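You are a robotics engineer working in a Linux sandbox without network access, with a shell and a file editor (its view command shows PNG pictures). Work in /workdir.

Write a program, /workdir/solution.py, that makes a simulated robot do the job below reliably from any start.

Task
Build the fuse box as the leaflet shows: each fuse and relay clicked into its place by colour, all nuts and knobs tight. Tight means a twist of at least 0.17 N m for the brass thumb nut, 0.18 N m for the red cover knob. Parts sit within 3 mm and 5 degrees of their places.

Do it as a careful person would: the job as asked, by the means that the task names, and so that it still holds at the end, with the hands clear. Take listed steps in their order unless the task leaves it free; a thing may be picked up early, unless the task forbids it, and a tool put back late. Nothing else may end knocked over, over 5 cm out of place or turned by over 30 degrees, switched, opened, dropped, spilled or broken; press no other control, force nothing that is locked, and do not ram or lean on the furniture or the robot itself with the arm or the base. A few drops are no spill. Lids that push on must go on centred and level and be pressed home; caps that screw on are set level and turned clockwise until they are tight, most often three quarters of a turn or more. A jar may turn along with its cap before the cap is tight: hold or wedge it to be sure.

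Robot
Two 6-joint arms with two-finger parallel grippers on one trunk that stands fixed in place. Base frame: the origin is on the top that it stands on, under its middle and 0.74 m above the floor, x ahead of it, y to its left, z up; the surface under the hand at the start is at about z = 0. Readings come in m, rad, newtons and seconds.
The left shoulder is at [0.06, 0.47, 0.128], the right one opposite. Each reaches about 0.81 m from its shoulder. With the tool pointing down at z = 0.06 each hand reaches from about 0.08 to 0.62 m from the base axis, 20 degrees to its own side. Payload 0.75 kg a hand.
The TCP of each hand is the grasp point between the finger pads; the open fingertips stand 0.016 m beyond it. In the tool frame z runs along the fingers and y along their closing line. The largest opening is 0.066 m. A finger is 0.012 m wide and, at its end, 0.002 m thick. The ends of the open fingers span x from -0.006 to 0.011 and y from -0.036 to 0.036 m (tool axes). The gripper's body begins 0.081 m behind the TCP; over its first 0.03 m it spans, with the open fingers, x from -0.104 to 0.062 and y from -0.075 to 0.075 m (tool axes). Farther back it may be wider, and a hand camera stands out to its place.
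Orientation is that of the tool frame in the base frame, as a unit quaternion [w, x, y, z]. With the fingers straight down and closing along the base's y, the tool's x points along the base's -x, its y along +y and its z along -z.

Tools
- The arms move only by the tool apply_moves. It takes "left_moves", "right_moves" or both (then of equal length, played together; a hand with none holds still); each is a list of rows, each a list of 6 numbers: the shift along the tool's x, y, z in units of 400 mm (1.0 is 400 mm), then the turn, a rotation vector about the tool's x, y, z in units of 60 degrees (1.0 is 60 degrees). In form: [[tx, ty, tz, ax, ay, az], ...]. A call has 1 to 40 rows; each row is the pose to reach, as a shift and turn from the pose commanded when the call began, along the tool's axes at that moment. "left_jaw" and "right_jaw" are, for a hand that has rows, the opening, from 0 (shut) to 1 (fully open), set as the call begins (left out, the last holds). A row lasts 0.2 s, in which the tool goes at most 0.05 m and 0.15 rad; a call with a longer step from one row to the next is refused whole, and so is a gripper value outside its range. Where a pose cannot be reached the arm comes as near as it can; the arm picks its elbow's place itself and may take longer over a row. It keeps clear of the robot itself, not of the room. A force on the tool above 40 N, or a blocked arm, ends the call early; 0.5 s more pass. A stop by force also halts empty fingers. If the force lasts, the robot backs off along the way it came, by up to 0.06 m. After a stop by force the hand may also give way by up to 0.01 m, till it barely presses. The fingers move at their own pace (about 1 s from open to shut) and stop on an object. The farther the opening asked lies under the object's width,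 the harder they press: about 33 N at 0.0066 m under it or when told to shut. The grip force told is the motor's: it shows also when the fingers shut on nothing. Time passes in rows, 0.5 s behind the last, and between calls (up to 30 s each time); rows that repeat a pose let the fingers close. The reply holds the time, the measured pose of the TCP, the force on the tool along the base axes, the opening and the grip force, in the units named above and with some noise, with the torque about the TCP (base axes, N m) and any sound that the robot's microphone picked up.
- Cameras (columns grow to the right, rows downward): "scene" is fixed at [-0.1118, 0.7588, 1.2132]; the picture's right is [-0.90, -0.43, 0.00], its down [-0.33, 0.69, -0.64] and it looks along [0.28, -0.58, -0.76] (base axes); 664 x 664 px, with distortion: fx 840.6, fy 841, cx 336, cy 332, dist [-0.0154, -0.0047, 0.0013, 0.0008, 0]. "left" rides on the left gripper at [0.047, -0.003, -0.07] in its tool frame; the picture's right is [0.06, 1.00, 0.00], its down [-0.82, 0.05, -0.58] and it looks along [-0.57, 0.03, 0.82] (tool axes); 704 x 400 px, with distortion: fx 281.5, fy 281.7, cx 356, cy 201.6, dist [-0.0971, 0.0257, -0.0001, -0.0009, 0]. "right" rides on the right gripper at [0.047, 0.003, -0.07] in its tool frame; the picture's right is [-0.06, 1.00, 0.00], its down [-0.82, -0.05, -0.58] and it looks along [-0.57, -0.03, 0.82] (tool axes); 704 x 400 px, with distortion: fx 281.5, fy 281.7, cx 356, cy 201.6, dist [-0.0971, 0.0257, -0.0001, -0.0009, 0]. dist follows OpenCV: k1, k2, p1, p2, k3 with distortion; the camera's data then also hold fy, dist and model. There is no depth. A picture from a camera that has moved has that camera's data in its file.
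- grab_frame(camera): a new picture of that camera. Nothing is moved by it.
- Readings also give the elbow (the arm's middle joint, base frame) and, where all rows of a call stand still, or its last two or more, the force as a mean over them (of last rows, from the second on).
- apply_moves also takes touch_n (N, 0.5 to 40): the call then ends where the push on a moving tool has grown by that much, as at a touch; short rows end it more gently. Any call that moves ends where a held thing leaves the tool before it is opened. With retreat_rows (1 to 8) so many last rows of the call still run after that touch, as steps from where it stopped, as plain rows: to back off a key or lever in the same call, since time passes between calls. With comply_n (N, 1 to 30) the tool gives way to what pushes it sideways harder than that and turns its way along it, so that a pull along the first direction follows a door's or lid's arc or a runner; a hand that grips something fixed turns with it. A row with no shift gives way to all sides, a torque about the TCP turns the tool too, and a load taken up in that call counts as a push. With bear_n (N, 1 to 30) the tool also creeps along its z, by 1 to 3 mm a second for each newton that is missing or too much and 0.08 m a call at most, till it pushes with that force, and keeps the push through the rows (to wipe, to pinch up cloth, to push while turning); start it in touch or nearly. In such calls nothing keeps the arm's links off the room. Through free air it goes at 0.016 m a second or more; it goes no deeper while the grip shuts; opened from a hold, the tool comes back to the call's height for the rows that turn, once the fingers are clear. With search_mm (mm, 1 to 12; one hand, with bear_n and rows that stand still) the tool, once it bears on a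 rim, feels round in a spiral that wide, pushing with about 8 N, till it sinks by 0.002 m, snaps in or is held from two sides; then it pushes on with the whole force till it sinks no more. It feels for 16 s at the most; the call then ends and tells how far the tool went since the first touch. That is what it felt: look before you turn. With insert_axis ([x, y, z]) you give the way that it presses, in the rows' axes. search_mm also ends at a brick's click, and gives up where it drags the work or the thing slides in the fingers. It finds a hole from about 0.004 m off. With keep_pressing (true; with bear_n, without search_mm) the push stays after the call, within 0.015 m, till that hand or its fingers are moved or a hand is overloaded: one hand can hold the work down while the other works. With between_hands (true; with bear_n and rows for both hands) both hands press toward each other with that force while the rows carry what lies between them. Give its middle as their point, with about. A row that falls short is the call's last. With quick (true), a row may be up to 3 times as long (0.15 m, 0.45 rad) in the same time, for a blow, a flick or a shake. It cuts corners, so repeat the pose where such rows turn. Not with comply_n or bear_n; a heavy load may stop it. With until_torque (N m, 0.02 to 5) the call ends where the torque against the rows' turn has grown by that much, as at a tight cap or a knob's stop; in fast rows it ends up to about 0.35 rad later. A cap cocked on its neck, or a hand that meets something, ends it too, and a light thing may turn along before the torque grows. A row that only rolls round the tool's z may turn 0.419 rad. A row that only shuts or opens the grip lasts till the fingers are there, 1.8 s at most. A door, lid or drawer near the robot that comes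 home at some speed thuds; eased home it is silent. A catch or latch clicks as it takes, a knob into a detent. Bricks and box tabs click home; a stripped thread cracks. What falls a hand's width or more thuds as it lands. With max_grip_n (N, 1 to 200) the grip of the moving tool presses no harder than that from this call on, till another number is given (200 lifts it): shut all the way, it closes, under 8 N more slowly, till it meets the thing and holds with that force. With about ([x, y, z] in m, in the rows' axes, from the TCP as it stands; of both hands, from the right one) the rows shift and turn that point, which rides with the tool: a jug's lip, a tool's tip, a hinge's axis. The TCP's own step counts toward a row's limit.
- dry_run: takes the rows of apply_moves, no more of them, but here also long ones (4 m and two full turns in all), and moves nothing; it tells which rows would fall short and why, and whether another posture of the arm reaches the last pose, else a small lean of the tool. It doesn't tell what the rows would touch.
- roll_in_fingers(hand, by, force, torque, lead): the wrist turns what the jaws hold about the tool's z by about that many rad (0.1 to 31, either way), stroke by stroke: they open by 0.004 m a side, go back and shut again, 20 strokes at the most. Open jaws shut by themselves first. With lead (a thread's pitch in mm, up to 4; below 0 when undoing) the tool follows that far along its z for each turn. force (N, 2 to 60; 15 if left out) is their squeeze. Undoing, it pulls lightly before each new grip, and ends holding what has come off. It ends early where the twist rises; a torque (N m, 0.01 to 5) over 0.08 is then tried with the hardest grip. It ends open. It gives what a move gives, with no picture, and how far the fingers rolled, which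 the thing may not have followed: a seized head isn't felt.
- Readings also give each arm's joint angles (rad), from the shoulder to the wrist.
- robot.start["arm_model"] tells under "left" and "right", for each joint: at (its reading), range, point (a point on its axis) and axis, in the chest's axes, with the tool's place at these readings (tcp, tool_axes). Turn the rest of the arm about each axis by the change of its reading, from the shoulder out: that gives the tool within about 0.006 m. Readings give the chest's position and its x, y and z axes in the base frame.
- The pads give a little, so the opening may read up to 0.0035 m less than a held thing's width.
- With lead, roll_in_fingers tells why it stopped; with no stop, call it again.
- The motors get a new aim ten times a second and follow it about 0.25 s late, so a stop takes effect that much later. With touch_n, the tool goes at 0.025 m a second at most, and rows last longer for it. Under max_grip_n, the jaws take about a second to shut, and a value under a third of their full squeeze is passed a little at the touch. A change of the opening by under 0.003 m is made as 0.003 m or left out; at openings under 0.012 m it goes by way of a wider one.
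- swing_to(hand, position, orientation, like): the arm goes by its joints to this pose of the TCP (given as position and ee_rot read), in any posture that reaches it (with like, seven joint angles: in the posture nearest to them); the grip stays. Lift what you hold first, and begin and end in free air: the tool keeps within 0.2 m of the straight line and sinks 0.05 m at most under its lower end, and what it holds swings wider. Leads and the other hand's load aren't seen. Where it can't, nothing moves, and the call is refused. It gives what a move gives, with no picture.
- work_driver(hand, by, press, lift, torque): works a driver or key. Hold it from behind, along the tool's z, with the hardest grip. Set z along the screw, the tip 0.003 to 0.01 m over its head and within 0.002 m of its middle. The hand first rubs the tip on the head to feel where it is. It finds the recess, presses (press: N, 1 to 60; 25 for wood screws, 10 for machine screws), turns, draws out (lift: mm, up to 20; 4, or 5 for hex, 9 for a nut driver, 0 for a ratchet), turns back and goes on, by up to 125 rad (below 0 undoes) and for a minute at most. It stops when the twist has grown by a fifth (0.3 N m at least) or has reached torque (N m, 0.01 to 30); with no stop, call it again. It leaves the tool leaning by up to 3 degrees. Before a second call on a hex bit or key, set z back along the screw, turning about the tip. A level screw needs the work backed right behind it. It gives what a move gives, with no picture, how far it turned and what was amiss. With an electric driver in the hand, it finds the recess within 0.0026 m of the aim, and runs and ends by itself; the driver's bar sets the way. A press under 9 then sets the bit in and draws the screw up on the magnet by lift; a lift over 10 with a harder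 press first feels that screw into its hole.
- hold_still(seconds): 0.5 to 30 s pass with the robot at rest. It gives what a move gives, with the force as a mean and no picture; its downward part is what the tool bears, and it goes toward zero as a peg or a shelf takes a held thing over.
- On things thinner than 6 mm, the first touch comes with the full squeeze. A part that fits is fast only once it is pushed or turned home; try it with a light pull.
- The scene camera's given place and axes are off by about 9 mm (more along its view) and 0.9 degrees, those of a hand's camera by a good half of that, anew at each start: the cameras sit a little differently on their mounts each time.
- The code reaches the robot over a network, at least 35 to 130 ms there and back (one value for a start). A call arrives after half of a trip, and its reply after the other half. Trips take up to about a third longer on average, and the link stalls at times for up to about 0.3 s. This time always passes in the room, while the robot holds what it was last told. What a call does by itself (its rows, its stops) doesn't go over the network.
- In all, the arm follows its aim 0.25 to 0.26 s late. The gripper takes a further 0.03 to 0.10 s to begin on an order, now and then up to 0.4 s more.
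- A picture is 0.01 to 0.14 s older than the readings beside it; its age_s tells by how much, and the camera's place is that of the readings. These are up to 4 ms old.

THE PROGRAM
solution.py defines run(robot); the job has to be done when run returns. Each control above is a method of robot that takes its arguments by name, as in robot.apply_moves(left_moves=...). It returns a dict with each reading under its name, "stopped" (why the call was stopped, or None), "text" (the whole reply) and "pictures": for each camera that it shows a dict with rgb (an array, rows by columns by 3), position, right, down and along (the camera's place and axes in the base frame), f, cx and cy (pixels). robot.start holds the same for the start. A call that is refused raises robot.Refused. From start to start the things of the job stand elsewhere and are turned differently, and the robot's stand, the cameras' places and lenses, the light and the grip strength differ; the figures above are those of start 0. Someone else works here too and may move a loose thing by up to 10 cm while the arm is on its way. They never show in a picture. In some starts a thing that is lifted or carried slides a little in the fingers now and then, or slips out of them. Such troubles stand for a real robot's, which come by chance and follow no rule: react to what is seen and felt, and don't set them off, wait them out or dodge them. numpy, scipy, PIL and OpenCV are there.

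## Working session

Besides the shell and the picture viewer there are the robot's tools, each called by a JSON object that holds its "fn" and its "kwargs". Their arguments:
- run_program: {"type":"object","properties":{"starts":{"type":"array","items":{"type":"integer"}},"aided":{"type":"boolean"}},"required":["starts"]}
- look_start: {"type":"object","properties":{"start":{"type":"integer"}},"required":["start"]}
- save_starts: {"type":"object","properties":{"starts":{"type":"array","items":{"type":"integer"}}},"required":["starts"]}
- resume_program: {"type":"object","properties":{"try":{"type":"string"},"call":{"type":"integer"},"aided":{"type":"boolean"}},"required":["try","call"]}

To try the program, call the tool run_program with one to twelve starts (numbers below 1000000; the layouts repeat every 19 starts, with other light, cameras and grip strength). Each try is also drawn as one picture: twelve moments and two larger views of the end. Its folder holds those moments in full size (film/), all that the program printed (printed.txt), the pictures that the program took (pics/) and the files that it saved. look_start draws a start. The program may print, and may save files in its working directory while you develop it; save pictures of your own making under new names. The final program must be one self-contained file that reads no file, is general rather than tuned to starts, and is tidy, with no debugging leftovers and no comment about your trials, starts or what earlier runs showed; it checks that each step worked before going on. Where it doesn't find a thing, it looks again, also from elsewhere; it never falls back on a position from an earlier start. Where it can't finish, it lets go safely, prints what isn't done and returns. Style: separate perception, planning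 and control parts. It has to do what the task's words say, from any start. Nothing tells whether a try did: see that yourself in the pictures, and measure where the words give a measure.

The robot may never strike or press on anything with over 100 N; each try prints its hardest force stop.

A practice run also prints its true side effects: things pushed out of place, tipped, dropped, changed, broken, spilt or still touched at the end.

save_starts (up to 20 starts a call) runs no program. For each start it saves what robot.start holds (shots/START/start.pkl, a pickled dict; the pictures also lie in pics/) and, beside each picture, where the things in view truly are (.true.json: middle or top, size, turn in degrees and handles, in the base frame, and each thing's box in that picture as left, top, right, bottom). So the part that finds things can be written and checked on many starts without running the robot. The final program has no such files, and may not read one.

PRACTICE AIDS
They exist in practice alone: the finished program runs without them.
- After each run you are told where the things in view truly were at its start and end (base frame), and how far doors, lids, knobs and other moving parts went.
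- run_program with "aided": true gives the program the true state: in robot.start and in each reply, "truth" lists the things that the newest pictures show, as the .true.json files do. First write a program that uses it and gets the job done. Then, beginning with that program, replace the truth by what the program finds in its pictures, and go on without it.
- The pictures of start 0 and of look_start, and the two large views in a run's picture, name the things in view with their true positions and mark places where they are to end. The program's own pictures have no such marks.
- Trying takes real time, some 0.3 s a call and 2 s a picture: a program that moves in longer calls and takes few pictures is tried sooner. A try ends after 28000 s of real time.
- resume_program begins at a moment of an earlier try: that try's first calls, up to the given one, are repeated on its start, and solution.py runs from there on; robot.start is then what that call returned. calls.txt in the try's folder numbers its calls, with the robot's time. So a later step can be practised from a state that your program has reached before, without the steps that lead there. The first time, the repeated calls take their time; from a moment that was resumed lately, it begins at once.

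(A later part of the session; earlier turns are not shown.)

```bash
cd /workdir; ls runs | tail -15; grep -H "SETBACK\|SABOTAGE\|force on" runs/030_start*/log.txt | cut -c1-260; wc -l src/*.py
```

```text
029_start229
029_start234
029_start237
030_start240
030_start241
030_start242
030_start243
030_start244
030_start245
030_start246
030_start247
030_start248
030_start249
030_start250
030_start251
runs/030_start240/log.txt:[133|p35|342s] SETBACK part 2 (washer) stopped in row 15 (right hand): the held thing left the tool; the commanded pose is now the measured one
runs/030_start240/log.txt:[721|p104|1498s] SABOTAGE 12
runs/030_start240/log.txt:[741|p105|1540s] SETBACK part 18 (cover) it does not go in
runs/030_start241/log.txt:[125|p35|318s] SETBACK part 2 (washer) stopped in row 6 (right hand): the held thing left the tool; the commanded pose is now the measured one
runs/030_start241/log.txt:[157|p43|412s] SETBACK part 2 (washer) stopped in row 7 (right hand): the held thing left the tool; the commanded pose is now the measured one
runs/030_start241/log.txt:[486|p89|1067s] SETBACK part 7 (blue relay) stopped in row 5 (right hand): the held thing left the tool; the commanded pose is now the measured one
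runs/030_start241/log.txt:[766|p119|1593s] SABOTAGE -12
runs/030_start241/log.txt:[899|p120|1780s] SETBACK part 18 (cover) it does not go in
runs/030_start242/log.txt:[289|p60|650s] SETBACK part 5 (brass nut) the brass nut is not where it was
runs/030_start242/log.txt:[688|p105|1400s] SABOTAGE 15
runs/030_start242/log.txt:[712|p106|1439s] SETBACK part 18 (cover) it does not go in
runs/030_start243/log.txt:[471|p77|960s] SETBACK part 8 (blue relay) it does not show in its place
runs/030_start243/log.txt:[498|p84|1011s] SETBACK part 8 (blue relay) the box was not found
runs/030_start243/log.txt:[516|p92|1049s] SETBACK part 8 (blue relay) the box was not found
runs/030_start243/log.txt:[534|p100|1088s] SETBACK part 8 (blue relay) the box was not found
runs/030_start243/log.txt:[655|p105|1264s] SETBACK part 8 (blue relay) it does not go in
runs/030_start243/log.txt:[691|p108|1316s] SETBACK part 8 (blue relay) it does not go in
runs/030_start243/log.txt:[721|p111|1364s] SETBACK part 8 (blue relay) it does not go in
runs/030_start243/log.txt:[996|p133|1831s] SABOTAGE 12
runs/030_start244/log.txt:[687|p95|1369s] SABOTAGE 12
runs/030_start244/log.txt:[713|p96|1411s] SETBACK part 18 (cover) it does not go in
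runs/030_start244/log.txt:[719|p97|1425s]    < apply_moves stopped in row 2 (left hand): the force on the tool passed its limit at 49 N (the readings are from after the stop); the commanded pose is now the measured one {}
runs/030_start244/log.txt:[728|p98|1448s] SETBACK part 18 (cover) the cover is not where it was
runs/030_start245/log.txt:[756|p96|1484s] SABOTAGE 22
runs/030_start245/log.txt:[789|p101|1545s] SETBACK part 18 (cover) it does not show in its place
runs/030_start246/log.txt:[199|p46|454s] SETBACK part 4 (brass nut) stopped in row 8 (left hand): the held thing left the tool; the commanded pose is now the measured one
runs/030_start246/log.txt:[718|p104|1441s] SABOTAGE -15
runs/030_start247/log.txt:[189|p47|424s] SETBACK part 4 (brass nut) the brass nut is not where it was
runs/030_start247/log.txt:[714|p105|1401s] SABOTAGE 12
runs/030_start247/log.txt:[714|p105|1401s] SETBACK part 18 (cover) the cover is out of reach
runs/030_start248/log.txt:[126|p36|327s] SETBACK part 2 (washer) stopped in row 7 (right hand): the held thing left the tool; the commanded pose is now the measured one
runs/030_start248/log.txt:[705|p105|1481s] SABOTAGE -22
runs/030_start248/log.txt:[738|p107|1532s] SETBACK part 18 (cover) it is off its place
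runs/030_start248/log.txt:[752|p110|1575s] SETBACK part 18 (cover) the cover is out of reach
runs/030_start249/log.txt:[686|p97|1396s] SABOTAGE 22
runs/030_start249/log.txt:[795|p102|1557s] SETBACK part 18 (cover) it does not show in its place
runs/030_start250/log.txt:[676|p95|1360s] SABOTAGE -18
runs/030_start250/log.txt:[701|p97|1399s] SETBACK part 18 (cover) it is off its place
runs/030_start251/log.txt:[746|p91|1430s] SETBACK part 15 (red fuse) it does not go in
runs/030_start251/log.txt:[757|p93|1450s] SETBACK part 15 (red fuse) it does not go in
runs/030_start251/log.txt:[841|p96|1574s] SETBACK part 15 (red fuse) it does not go in
runs/030_start251/log.txt:[905|p103|1700s] SABOTAGE 18
runs/030_start251/log.txt:[927|p104|1745s] SETBACK part 18 (cover) it does not go in
runs/030_start251/log.txt:[1019|p108|1896s] SETBACK part 18 (cover) it does not go in
   178 src/a_geometry.py
   168 src/b_kit.py
   362 src/c_vision.py
   455 src/d_models.py
   153 src/e_arm.py
   232 src/f_control.py
   522 src/g_planning.py
   153 src/g_zhands.py
   323 src/h_survey.py
   342 src/i_job.py
  2888 total
```

```bash
cd /workdir; cat dev/l2.sh; dev/l2.sh 030_start243 440 740 | cut -c1-220 | head -150
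```

```text
#!/bin/sh
# l2.sh RUN from to : compact recovery log
awk -F'[][|]' -v a=$2 -v b=$3 '$2+0>=a && $2+0<=b' /workdir/runs/$1/log.txt | grep -av "settled\|CHECKPOINT\|find box\|look over\|   < apply_moves stopped\|  box \|dipped\|stroke\|  nut " | sed 's/  */ /g; s/\[ /[/g; s/(the readings are.*//; s/\([0-9][0-9]\)\.[0-9]*/\1/g' | cut -c1-${4:-130}
[440|p74|908s] hold [-0.7 0.1 0.2 -0. 1.2 0.1] 57 0.9
[444|p74|914s] in [-0.8 0.5 6.3 0. 0.2 0.1] [0.7, 0.8, 7.8]
[445|p74|917s] press 23 [1.1, 1.3, 21] [-0.71 0.12 3.65]
[446|p74|919s] < apply_moves None {'heard': 'snap'}
[446|p74|919s] press 29 [2.2, 2.7, 27] [-0.76 -0.1 -0.11]
[450|p74|924s] STEP part 8 (blue relay) right 0.0 180
[452|p75|929s] locate blue relay [288 -538 16 0. -0.1 -90] [0.75 -0. 0.06] 45 0.71
[452|p75|929s] room 15
[457|p75|937s] grasp blue relay tips [-0.49 0.83 -0.41] w 0.0268 33
[460|p76|944s] hold [-0.5 -0.1 0. -0.1 0.9 0.1] 59 0.93
[465|p76|952s] in [-0.7 0.4 5.4 -0. 0.2 0.3] [-0.2, 0.9, 8.8]
[466|p76|954s] press 23 [1.1, 1.0, 17] [-0.88 -0.01 0.94]
[471|p77|960s] seated? blue relay [-1.9 0.8 10 -0.8 -0.7 -0. ] 45 [0.57, 0.71, 0.68]
[471|p77|960s] SETBACK part 8 (blue relay) it does not show in its place
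[475|p78|965s] STEP part 8 (blue relay) right 0.0 180
[477|p79|970s] locate blue relay [293 -142 35 -0.7 -0.8 59] [-0.76 -0.94 -0.05] 43 0.68
[477|p79|970s] room 15
[487|p79|984s] grasp blue relay tips [-0.03 -0.99 -0.71] w 0.0268 32
[490|p80|988s] slid? [1.9 0.5 -7.1 -0.3 0.2 0.1] 55 0.87 0.65
[490|p80|988s] hold [1.9 0.5 -7.1 -0.3 0.2 0.1] 55 0.87
[492|p81|997s] hold [-0.1 0. -0.1 -0.1 0.2 0.2] 54 0.86
[498|p84|1011s] SETBACK part 8 (blue relay) the box was not found
[508|p88|1033s] hold [0.2 0.2 0.6 -0.1 -1.2 -0.1] 51 0.81
[510|p89|1036s] hold [1. -0.2 -0.6 0.1 -1.5 0. ] 51 0.81
[516|p92|1049s] SETBACK part 8 (blue relay) the box was not found
[526|p96|1072s] hold [-0.4 0. -0.1 -0.1 0.7 0.1] 53 0.84
[528|p97|1074s] hold [0.8 -0.1 0. 0. -1.5 -0.1] 54 0.85
[534|p100|1088s] SETBACK part 8 (blue relay) the box was not found
[544|p104|1110s] hold [1.4 -0.2 -0.5 0. -2.8 0. ] 55 0.87
[556|p104|1128s] miss [2.9 -1.5 12 0. -0.7 0.1] [-2.2, -3.1, 18]
[561|p104|1134s] miss [0.6 -0.2 12 -0. -0.2 0.1] [0.0, -0.7, 19]
[572|p104|1150s] miss [-0.2 -0.2 12 -0. -0.2 -0.1] [-1.8, -2.6, 19]
[573|p105|1150s] hold [-0.4 0.2 0.9 -0. 0.8 -0.1] 52 0.83
[584|p105|1165s] miss [0.6 -0.3 13 0.1 -0.5 -0.1] [0.7, -1.3, 20]
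[595|p105|1180s] miss [1.6 0.1 13 -0.2 -0.5 -0.2] [-3.0, -3.8, 16]
[606|p105|1196s] miss [1.6 0.2 13 -0.1 -0.4 -0.4] [-1.6, -1.9, 19]
[613|p105|1206s] miss [-0. 0. 13 0.1 -0.2 0.2] [0.8, 0.5, 21]
[624|p105|1221s] miss [1.4 -0.1 12 -0.2 -0.4 0.2] [-2.2, -5.1, 19]
[635|p105|1236s] miss [0.6 -0.2 12 -0. -0.3 0.1] [-3.2, -5.4, 16]
[646|p105|1251s] miss [0.9 -0.8 12 0.1 -0.4 0.3] [-0.5, -1.4, 18]
[655|p105|1264s] miss [1.2 -1.8 12 -0.2 -0.6 0.2] [1.0, 1.2, 18]
[655|p105|1264s] SETBACK part 8 (blue relay) it does not go in
[661|p107|1274s] hold [-1. 0.1 -0.2 0. 2.3 -0. ] 51 0.81
[667|p107|1283s] miss [0.1 -0.4 8.6 -0.1 0.1 0.2] [1.3, 1.3, 10]
[678|p107|1299s] miss [0.2 0.7 8.9 -0.1 -0.1 -0.1] [2.0, 1.6, 9.9]
[690|p107|1316s] miss [0.5 0.3 9.3 0.1 -0. -0.2] [-1.5, -1.2, 16]
[691|p108|1316s] slid? [-3.5 0.2 0. 0.1 7.5 -0.2] 56 0.88 0.6
[691|p108|1316s] hold [-3.5 0.2 0. 0.1 7.5 -0.2] 56 0.88
[691|p108|1316s] SETBACK part 8 (blue relay) it does not go in
[697|p110|1330s] hold [0.7 -0.2 -0.4 0.1 -0.9 -0.1] 46 0.72
[702|p110|1338s] miss [1.6 0.1 12 -0. -0.5 0.2] [-1.0, -1.2, 19]
[708|p110|1346s] miss [-0.7 0.1 8.5 0.1 -0. 0. ] [3.0, 3.5, 8.3]
[720|p110|1364s] miss [0.9 0. 8.6 0. -0.1 -0.1] [-1.6, -2.3, 13]
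[721|p111|1364s] slid? [-3.4 0.2 0.1 0. 7. -0.1] 56 0.88 0.66
[721|p111|1364s] hold [-3.4 0.2 0.1 0. 7. -0.1] 56 0.88
[721|p111|1364s] SETBACK part 8 (blue relay) it does not go in
[727|p113|1378s] hold [0.7 -0.1 -0.3 0.1 -0.9 -0. ] 50 0.8
[734|p113|1389s] miss [2. 0.3 12 0. -0.4 0.1] [-2.6, -2.5, 15]
```

```bash
cd /workdir; cat src/i_job.py
```

```text
# ======================================================================================
# The job: building the box
# ======================================================================================

ATTEMPTS = 8
HANDLINGS = 6  # of a loose part in one attempt
PROBES = 11  # places tried for a hole, before aiming anew
PRESSES = 23, 29, 33, 36  # N
SNUG, TIGHT = 0.12, 0.19  # N m
NUT_PLAY = 7 * MM  # by which the fingers open between strokes


class Fitter:
    """Fetches, mounts and fastens the parts."""

    def __init__(self, robot):
        self.troubles = Setback, robot.Refused, ValueError, LookupError, cv2.error
        self.bench = Bench()
        self.hands = Hands(robot, self.bench)
        self.lookout = Lookout(self.bench, self.hands)
        self.way = None  # for the part at hand, once the arm that mounts it goes for it

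    def complete(self, step):
        """Does one step of the leaflet, trying again after each setback."""
        part = self.bench.next_of(step.kind)
        for _ in range(ATTEMPTS):
            try:
                return self.perform(step, part)
            except self.troubles as trouble:
                print(f"{step}: {trouble}")
                note('SETBACK', step, trouble); checkpoint(self, 'setback')  #DEV
                with suppress(*self.troubles):
                    self.recover(trouble)
        raise Setback(f"gave up on {step}")

    def recover(self, trouble):
        """Gets the hand clear and finds the box again. Only a fuse or relay is kept in hand."""
        self.hands.notice_loss()
        arm, part = self.hands.working, self.hands.part
        if not part and arm.opening < 0.5 * WIDEST:
            arm.open_to(arm.opening + 6 * MM)
        self.hands.withdraw()
        if part and self.way and (part.kind.shape != "block" or isinstance(trouble, OutOfReach)):
            self.back_off()
        self.lookout.find_box(arm if self.hands.part else self.hands.right)

    def back_off(self):
        """Lifts the held part clear of the box, however it has tipped, and lays it aside."""
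        self.way = None
        with suppress(Setback):
            self.lookout.see_hold(self.hands.working.look())
        self.hands.withdraw()
        self.lay_aside()

    def perform(self, step, part):
        """Carries a step on from wherever it stands."""
        self.hands.notice_loss()
        if self.hands.part and (part.astray or not self.way):
            self.lookout.check_table(self.hands.working, part)
            self.lay_aside()
        if part.seat is None and not self.hands.part:
            self.fetch(step, part)
        if part.seat is None:
            self.mount(step)
        if step.kind.shape == "nut":
            self.screw(step, part)
        self.hands.withdraw()
        if not part.fast:
            self.check(step, part)
        if not part.fast and step.kind.shape == "block":
            self.press_home(part)

    def check(self, step, part):
        """Makes sure that a part shows where it was put."""
        within = {"block": 8 * MM, "nut": 6 * MM}.get(part.kind.shape, 3 * MM)
        seats = [part.seat, *(self.way.seat @ pose for pose in hang_ups(step))]
        seen = self.lookout.see_on_box(self.way.arm, part.kind, seats)
        if seen is None or steps_for(part.seat, seen, within, 5 * DEG) > 1:
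            part.pose = self.bench.box @ (part.seat if seen is None else seen)
            part.seat, part.astray = None, seen is None
            raise Setback("it does not show in its place")

    def fetch(self, step, part):
        """Gets a part into the hand that will mount it, by way of the table if need be."""
        self.way = None
        for _ in range(HANDLINGS):
            if part.astray:
                self.lookout.search(part)
            try:
                self.advance(step, part)
            except OutOfReach as trouble:
                note('CORNERED', trouble)  #DEV
                if self.hands.part or part.kind is COVER:
                    raise
                self.hands.draw_out(part)
                self.hands.withdraw()
            if self.hands.part:
                return
        raise Setback("it does not come to lie well")

    def advance(self, step, part):
        """Handles a loose part once: to right it, to pass it to the other arm, or to mount it."""
        hands = self.hands
        if not stands(part):
            self.lookout.check_table(hands.left, part)
            self.take_fallen(part)
            arm, slant = hands.working, slant_of(hands.hold)
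            if arm is not hands.right or not turns_in_fingers(part.kind, slant, arm.opening):
                return self.lay_aside()
            hands.straighten()
            way = best_way([arm], step, Part(part.kind, hands.held_pose), self.bench.box)
        else:
            way = best_way(hands.arms, step, part, self.bench.box)
            if not way.direct:
                self.lookout.check_table(hands.left, part)
                self.take(part, *easiest_take(hands.arms, part))
                part.passed = True
                return self.lay_aside()
            note('STEP', step, way.arm.side, np.degrees(way.lean), np.degrees(yaw_of(way.seat)))  #DEV
            heading = yaw_of(self.bench.box @ way.seat)
            if part.kind.round:
                bearing = way.arm.chain.bearing(origin(part.pose))
                heading = bearing + np.clip(wrapped(heading - bearing), -1, 1)
            self.take(part, way.arm, heading, way.lean)
        self.way = way

    def take(self, part, arm, heading, lean):
        """Looks at an upright part and picks it up."""
        solids = self.bench.solids(part)
        grip, _ = roomiest_grip(arm, part, heading, lean, solids)
        self.lookout.locate(arm, part, grip)
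        self.hands.grasp(arm, part, *roomiest_grip(arm, part, heading_of(grip), lean, solids))

    def take_fallen(self, part):
        """Looks at a fallen part and picks it up in a grip that lets it be righted."""
        arm, grip, _ = righting_grip(self.hands.arms, part, self.bench.solids(part))
        self.lookout.locate(arm, part, grip)
        _, grip, opening = righting_grip([arm], part, self.bench.solids(part))
        note('RIGHTING', part.pose[2, :3], arm.side, round(heading_of(grip) / DEG), round(lean_of(grip) / DEG), opening)  #DEV
        self.hands.grasp(arm, part, grip, opening)

    def lay_aside(self):
        """Lays the held part on a free spot of the table."""
        hands, part = self.hands, self.hands.part
        arm, solids = hands.working, self.bench.solids(part)
        if part.kind is COVER:
            return hands.set_down(cover_place(arm, hands.arms, hands.hold, self.bench.box, solids))
        hands.set_down(resting_place(arm, hands.arms, part.kind, hands.hold, solids))
        part.astray |= part.kind.shape == "block" or abs(slant_of(hands.hold)) > 40 * DEG

    def over_seat(self, height, offset=(0, 0, 0)):
        """The hand's pose that holds the part so high over its seat."""
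        return self.hands.hand_for(self.bench.box @ self.way.seat @ shift(*offset[:2], height))

    def from_seat(self):
        """The held part's pose in the frame of its seat."""
        return inverse(self.bench.box @ self.way.seat) @ self.hands.held_pose

    def height(self):
        return self.from_seat()[2, 3]

    def see_both(self, view):
        """Sees the held part and the box in one picture; tells whether it is over its place."""
        self.lookout.see_hold(view)
        return self.lookout.see_box(view) and apart(self.from_seat(), shift()) < 4 * MM

    def take_aim(self, step):
        """Carries the held part over its place, till one picture shows the two in line."""
        arm, kind = self.way.arm, step.kind
        hover = 1.2 * kind.size[0] if kind.round else 47 * MM if kind is COVER else 12 * MM
        for attempt in range(4):
            self.hands.travel(arm, self.over_seat(step.entry + hover))
            view = arm.look()
            if self.see_both(view):
                if kind is KNOB:
                    self.lookout.see_pillar(view)
                return
            if attempt == 1:
                self.lookout.find_box(arm)
        raise Setback("its place does not show")

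    def mount(self, step):
        """Puts the held part into its place and lets it go."""
        self.take_aim(step)
        if step.kind.shape == "nut" and tilt_of(self.hands.hold) > 7 * DEG:
            raise Setback("it has tipped in the fingers")
        if not self.finds_hole(step):
            raise Setback("it does not go in")
        note('   in', P6(self.from_seat()), self.way.arm.reply[self.way.arm.side + '_contact_force'])  #DEV
        arm, part, seat = self.way.arm, self.hands.part, self.way.seat
        if step.kind.shape == "block":
            part.fast = self.press(self.over_seat(0))
        elif step.kind.shape == "nut":
            seat = seat @ shift(z=step.kind.thread)
        else:
            arm.move(self.over_seat(MM), speed=0.03)
            note('   down', P6(self.from_seat()), self.way.arm.reply[self.way.arm.side + '_contact_force'])  #DEV
        self.hands.let_go(seat)

    def finds_hole(self, step):
        """Sets the part down at its place and round about, till it goes in or shifts in hand."""
        arm, kind, hold, misses = self.way.arm, step.kind, self.hands.hold, []
        for _ in range(PROBES):
            offset = next_probe(misses)
            point = carry(self.hands.hold, LID_SIZE[2] * Z * (kind is COVER))
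            arm.dip(self.over_seat(step.entry, offset), point, 3 * MM,
                    within=0.4 * MM, above=3 * MM + 0.03 * kind.span)
            note('    dipped', P6(self.from_seat()), arm.reply[arm.side + '_contact_force'])  #DEV
            misses.append((offset + origin(self.from_seat())) / 2)
            if self.enters(step, offset, point):
                return True
            note('   miss', P6(self.from_seat()), arm.reply[arm.side + '_contact_force'])  #DEV
            if self.height() > step.entry + 3 * MM:
                break
            if kind.shape == "block" and len(misses) == 3:
                self.lookout.see_hold(arm.look())
            if steps_for(hold, self.hands.hold, 2.5 * MM + 0.03 * kind.span, 5 * DEG) > 1:
                break
        return False

    def enters(self, step, offset, point):
        """Lowers the part a little more; tells whether it sank rather than stood on a rim."""
        arm, kind = self.way.arm, step.kind
        if kind.shape == "block":
            arm.move(self.over_seat(min(self.height(), step.entry) - 1.5 * MM, offset), push=8)
            return self.height() < step.entry - 3 * MM
        rim = carry(arm.pose, point)[2] + step.entry - self.height()
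        sunk = arm.sink(point, rim - 3.5 * MM - 0.02 * kind.span)
        if sunk and not self.see_both(arm.look()):
            raise Setback("it is off its place")
        if kind.shape == "nut":
            note('    sunk', sunk, P6(self.from_seat()))  #DEV
            arm.move(self.over_seat(self.height() - 2 * MM * sunk, offset), push=4)
            arm.roll(min(1.0, stroke_range(arm)[1]), 1.0, until_torque=SNUG)
            return self.height() < step.entry - 3 * MM
        top = self.height() + kind.span * abs(self.from_seat()[2, 0])
        if sunk and top < step.entry - 2 * MM:
            return True
        if not kind.span:
            self.hands.correct_depth(np.clip(0.5 * (step.entry - top), -MM, MM))
        return False

    def press(self, home):
        """Pushes down harder and harder, till something clicks or the hand is at this pose."""
        arm, clicks = self.way.arm, self.way.arm.clicks
        for force in PRESSES:
            with suppress(Setback):
                arm.move(shift(z=arm.pose[2, 3] - home[2, 3] - MM) @ home, push=force)
            note('    press', force, arm.reply[arm.side + '_contact_force'], gap(home, arm.pose)[:3] * 1000)  #DEV
            if arm.clicks > clicks or arm.pose[2, 3] < home[2, 3] + MM:
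                break
        arm.nudge(np.zeros(6))
        return arm.clicks > clicks

    def press_home(self, part):
        """Presses on a plugged part's top with the shut fingers."""
        arm, kind, seat = self.way.arm, part.kind, self.bench.pose_of(part)
        touch = shift(z=kind.grip_depth) @ grip_on(kind, seat, yaw_of(seat), self.way.lean)
        self.hands.travel(arm, shift(z=20 * MM) @ touch, opening=8 * MM)
        arm.dip(shift(z=10 * MM) @ touch, FINGERTIP, 6 * MM, within=0.6 * MM)
        part.fast = self.press(touch)
        proud = arm.pose[2, 3] - touch[2, 3]
        self.hands.withdraw()
        if not part.fast and proud > 1.5 * MM:
            raise Setback("it does not click in")

    def regrip(self, step, part, tip):
        """Opens, winds the wrist back and takes the nut again; gives the room for a stroke."""
        arm, kind, opening = self.way.arm, part.kind, part.kind.size[1] + NUT_PLAY
        arm.open_to(opening)
        nut = self.bench.pose_of(part)
        if steps_for(arm.pose, grip_on(kind, nut, heading_of(arm.pose)), 8 * MM, 8 * DEG) > 1:
            self.hands.travel(arm, shift(z=15 * MM) @ grip_on(kind, nut, yaw_of(nut)), opening)
        arm.roll(stroke_range(arm)[0], 2.0)
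        view = arm.look()
        self.lookout.see_box(view)
        fit = fit_model([view], model_of(kind), self.bench.pose_of(part), spread_of(1, 0.3, 0.3, 1))
        note('  nut', P6(inverse(self.bench.pose_of(part)) @ fit.pose), round(fit.share, 2))  #DEV
        if fit.share < 0.4:
            self.hands.withdraw()
            self.check(step, part)
            grip = grip_on(kind, self.bench.pose_of(part), heading_of(view.hand))
            self.hands.travel(arm, grip, opening)
        nut = levelled(fit.pose) if fit.share > 0.55 else self.bench.pose_of(part)
        grip = grip_on(kind, nut, heading_of(arm.pose)) @ frame(ROLL_TIP - tip)
        arm.settle(grip, tip, within=0.6 * MM)
        arm.shut()
        if not arm.holds(kind):
            raise Setback("the fingers missed it")
        return stroke_range(arm)[1]

    def screw(self, step, part):
        """Runs a nut or knob down, stroke by stroke, till it resists the twist that is asked."""
        arm, room, torque = self.way.arm, 0.0, TIGHT + 0.02
        while part.seat[2, 3] > step.seat[2] - 4 * MM:
            if room < 0.8:
                room = self.regrip(step, part, ROLL_TIP)
            turned, snug = arm.roll(room, 1.0, until_torque=SNUG)
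            room -= turned
            part.seat = part.seat @ shift(z=-step.kind.pitch * max(turned, 0.5) / (2 * np.pi))
            note('  stroke', round(turned, 2), 'z', round(part.seat[2, 3] * 1000, 1), 'tips', carry(inverse(self.bench.pose_of(part)), carry(arm.pose, ROLL_TIP)) * 1000, arm.reply[arm.side + '_moment'], arm.opening)  #DEV
            if not arm.holds(step.kind):
                raise Setback("it has left the fingers")
            if snug:
                self.regrip(step, part, FINGERTIP)
                turned, tight = arm.roll(0.7, 0.2, until_torque=torque)
                note('  tighten', round(turned, 3), tight, arm.opening)  #DEV
                room, torque = 0.0, max(torque - 0.01, TIGHT)
                if tight and part.seat[2, 3] > step.seat[2] + 2.5 * MM:
                    raise Setback("it jams before it is down")
                if tight:
                    part.seat, part.fast = self.way.seat, True
                    return arm.open_to(step.kind.size[1] + NUT_PLAY)
        raise Setback("it does not get tight")

    def leave(self):
        """Lays down what is held and takes the hands away."""
        for lay_down in (self.lay_aside, self.hands.put_back):
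            with suppress(*self.troubles):
                self.hands.notice_loss()
                if self.hands.part:
                    lay_down()
        with suppress(*self.troubles):
            self.hands.park()


def run(robot):
    """Builds the fuse box, or else stops safely and prints what is not done."""
    fitter, left_to_do = Fitter(robot), list(STEPS)
    try:
        fitter.hands.begin()
        fitter.lookout.survey()
        while left_to_do:
            fitter.complete(left_to_do[0])
            left_to_do.pop(0)
    except Exception as trouble:
        print(f"Stopped: {trouble!r}")
    fitter.leave()
    if left_to_do:
        print("Not done: " + ", ".join(map(str, left_to_do)))
    else:
        print("The fuse box is built.")
```

```bash
cd /workdir; awk -F'[][|]' '$2+0>=460 && $2+0<=560' runs/030_start243/log.txt | grep -av "settled\|CHECKPOINT" | sed 's/  */ /g' | cut -c1-200 | head -90; dev/l2.sh 030_start243 734 780
```

```text
[460|p76|944s] hold [-0.5 -0.1 0. -0.1 0.9 0.1] 59 0.93
[460|p76|944s] box [ 269. -134.5 -0. -0.1 0.2 -120.2] [-0. 0.4 -0.1] 131 0.68
[464|p76|950s] dipped [-0.8 0.2 8.8 -0.1 0.8 0.2] [-2.7, -3.2, -1.8]
[465|p76|952s] in [-0.7 0.4 5.4 -0. 0.2 0.3] [-0.2, 0.9, 8.8]
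[466|p76|954s] press 23 [1.1, 1.0, 17.0] [-0.88 -0.01 0.94]
[471|p77|960s] box [ 269. -134.9 0.3 -0.1 0.2 -120.3] [ 0.3 0.2 -0.1] 216 0.69
[471|p77|960s] seated? blue relay [-1.9 0.8 10.4 -0.8 -0.7 -0. ] 45 [0.57, 0.71, 0.68]
[471|p77|960s] SETBACK part 8 (blue relay) it does not show in its place
[475|p78|965s] find box [ 269.5 -135.4 0.2 0.3 0.2 -120.4] 364 0.73
[475|p78|965s] STEP part 8 (blue relay) right 0.0 180.0
[477|p79|970s] locate blue relay [ 293. -142.7 35.2 -0.7 -0.8 59.5] [-0.76 -0.94 -0.05] 43 0.68
[477|p79|970s] room 15.7
[487|p79|984s] grasp blue relay tips [-0.03 -0.99 -0.71] w 0.0268 32.9
[490|p80|988s] slid? [ 1.9 0.5 -7.1 -0.3 0.2 0.1] 55 0.87 0.65
[490|p80|988s] hold [ 1.9 0.5 -7.1 -0.3 0.2 0.1] 55 0.87
[490|p80|988s] box [ 268. -136. 0.5 0.2 0.2 -119.7] [ 1.3 -1. 0.7] 81 0.4
[492|p81|997s] hold [-0.1 0. -0.1 -0.1 0.2 0.2] 54 0.86
[492|p81|997s] box [ 267.3 -136.1 1.2 -0.4 0.1 -119.7] [ 1.7 -1.5 0.7] 68 0.33
[494|p82|1000s] find box [ 196.7 -152.6 -0.1 0.2 -0.1 148.1] 87 0.2
[496|p83|1005s] find box [ 233.3 -198.2 0.2 -0. -0.2 -161.6] 93 0.21
[498|p84|1011s] find box [213.8 -95.8 0.6 -0. -0. 98.3] 90 0.19
[498|p84|1011s] SETBACK part 8 (blue relay) the box was not found
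[502|p85|1018s] find box [ 200.9 -151.4 0.1 0. -0. 148. ] 86 0.2
[504|p86|1022s] find box [ 233.9 -198.9 -0.6 0.1 -0.1 -161. ] 86 0.19
[506|p87|1028s] find box [215. -96.7 0. 0. -0.1 98.2] 92 0.19
[508|p88|1033s] hold [ 0.2 0.2 0.6 -0.1 -1.2 -0.1] 51 0.81
[508|p88|1033s] box [ 268.1 -132. 1.1 -0.3 -0.2 -120.9] [-2.2 -2.9 -0.5] 48 0.23
[510|p89|1036s] hold [ 1. -0.2 -0.6 0.1 -1.5 0. ] 51 0.81
[510|p89|1036s] box [ 268.1 -135.8 0.7 -0.3 -0.1 -120.7] [ 1. -1. -0.4] 61 0.28
[512|p90|1039s] find box [ 259.9 -130.9 -0.3 0.4 0.1 -118.1] 88 0.24
[514|p91|1043s] find box [ 282. -185. -2. 0.3 0. 19.5] 78 0.19
[516|p92|1049s] find box [232.4 -53.1 0.6 -0. 0. 5.5] 97 0.32
[516|p92|1049s] SETBACK part 8 (blue relay) the box was not found
[520|p93|1056s] find box [ 200. -154. -0.9 0.1 0. 148.6] 82 0.19
[522|p94|1061s] find box [ 236.2 -198.9 -0.7 0. -0.1 -161.5] 79 0.18
[524|p95|1067s] find box [234.7 -52.7 0.5 0. 0.1 5.8] 104 0.35
[526|p96|1072s] hold [-0.4 0. -0.1 -0.1 0.7 0.1] 53 0.84
[526|p96|1072s] box [ 269.2 -132.8 1.4 -0.4 0.1 -120.6] [-2.1 -1.5 -0.2] 61 0.29
[528|p97|1074s] hold [ 0.8 -0.1 0. 0. -1.5 -0.1] 54 0.85
[528|p97|1074s] box [ 269.2 -134.4 1.5 -0.3 0.1 -119.8] [-0.7 -0.7 0.6] 65 0.3
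[530|p98|1078s] find box [ 197.1 -120.1 -0.1 -0. 0. 60.5] 115 0.36
[532|p99|1082s] find box [ 190.1 -185.1 0.9 0. 0. 106.5] 122 0.39
[534|p100|1088s] find box [238.1 -73.7 0.1 0. 0.1 6.5] 132 0.42
[534|p100|1088s] SETBACK part 8 (blue relay) the box was not found
[538|p101|1095s] find box [ 200. -120.8 0.1 -0. 0.2 56.6] 141 0.42
[540|p102|1100s] find box [ 190.4 -184. 0.7 0. 0.1 106.5] 119 0.37
[542|p103|1106s] find box [239.9 -74.7 0.3 0. 0.1 6.5] 135 0.42
[544|p104|1110s] hold [ 1.4 -0.2 -0.5 0. -2.8 0. ] 55 0.87
[544|p104|1110s] box [ 269.6 -133. -0.1 -0.3 -0.1 -123.2] [-2.1 -1.1 -2.9] 101 0.47
[555|p104|1125s] dipped [ 1.6 -0.4 13.4 -0.2 0.5 -0. ] [-3.5, -5.0, 5.7]
[556|p104|1128s] miss [ 2.9 -1.5 12.7 0. -0.7 0.1] [-2.2, -3.1, 18.8]
[560|p104|1132s] dipped [ 0.6 -0.1 12.7 -0.1 -0.1 -0. ] [-0.9, -2.7, 6.1]
[734|p113|1389s] miss [2. 0.3 12 0. -0.4 0.1] [-2.6, -2.5, 15]
[743|p113|1401s] miss [-0.3 0.3 8.4 -0.1 -0.1 0. ] [1.1, 1.2, 8.4]
[750|p113|1412s] miss [2.8 -0.1 12 -0.1 -0.5 0.1] [1.4, 2.5, 18]
[751|p114|1412s] hold [-0.7 0. 0.3 0.1 1.5 -0. ] 47 0.75
[762|p114|1427s] in [-2. 0.3 8. 0. 0.1 -0. ] [2.4, 2.5, 10]
[763|p114|1429s] press 23 [-1.2, -1.0, 20] [-1.73 -0.71 5.06]
[764|p114|1431s] < apply_moves None {'heard': 'snap'}
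[764|p114|1431s] press 29 [-0.6, -0.8, 24] [-1.63 -0.75 0.6 ]
[768|p114|1437s] STEP part 9 (white relay) right 0.0 180
[770|p115|1440s] locate white relay [289 -421 16 0. 0. -91] [0.13 0.44 0.03] 29 0.46
[770|p115|1440s] room 15
[775|p115|1448s] grasp white relay tips [-0.51 0.12 -0.45] w 0.0268 32
[778|p116|1454s] hold [0. -0.1 0.4 -0.2 0.3 -0. ] 55 0.88
```

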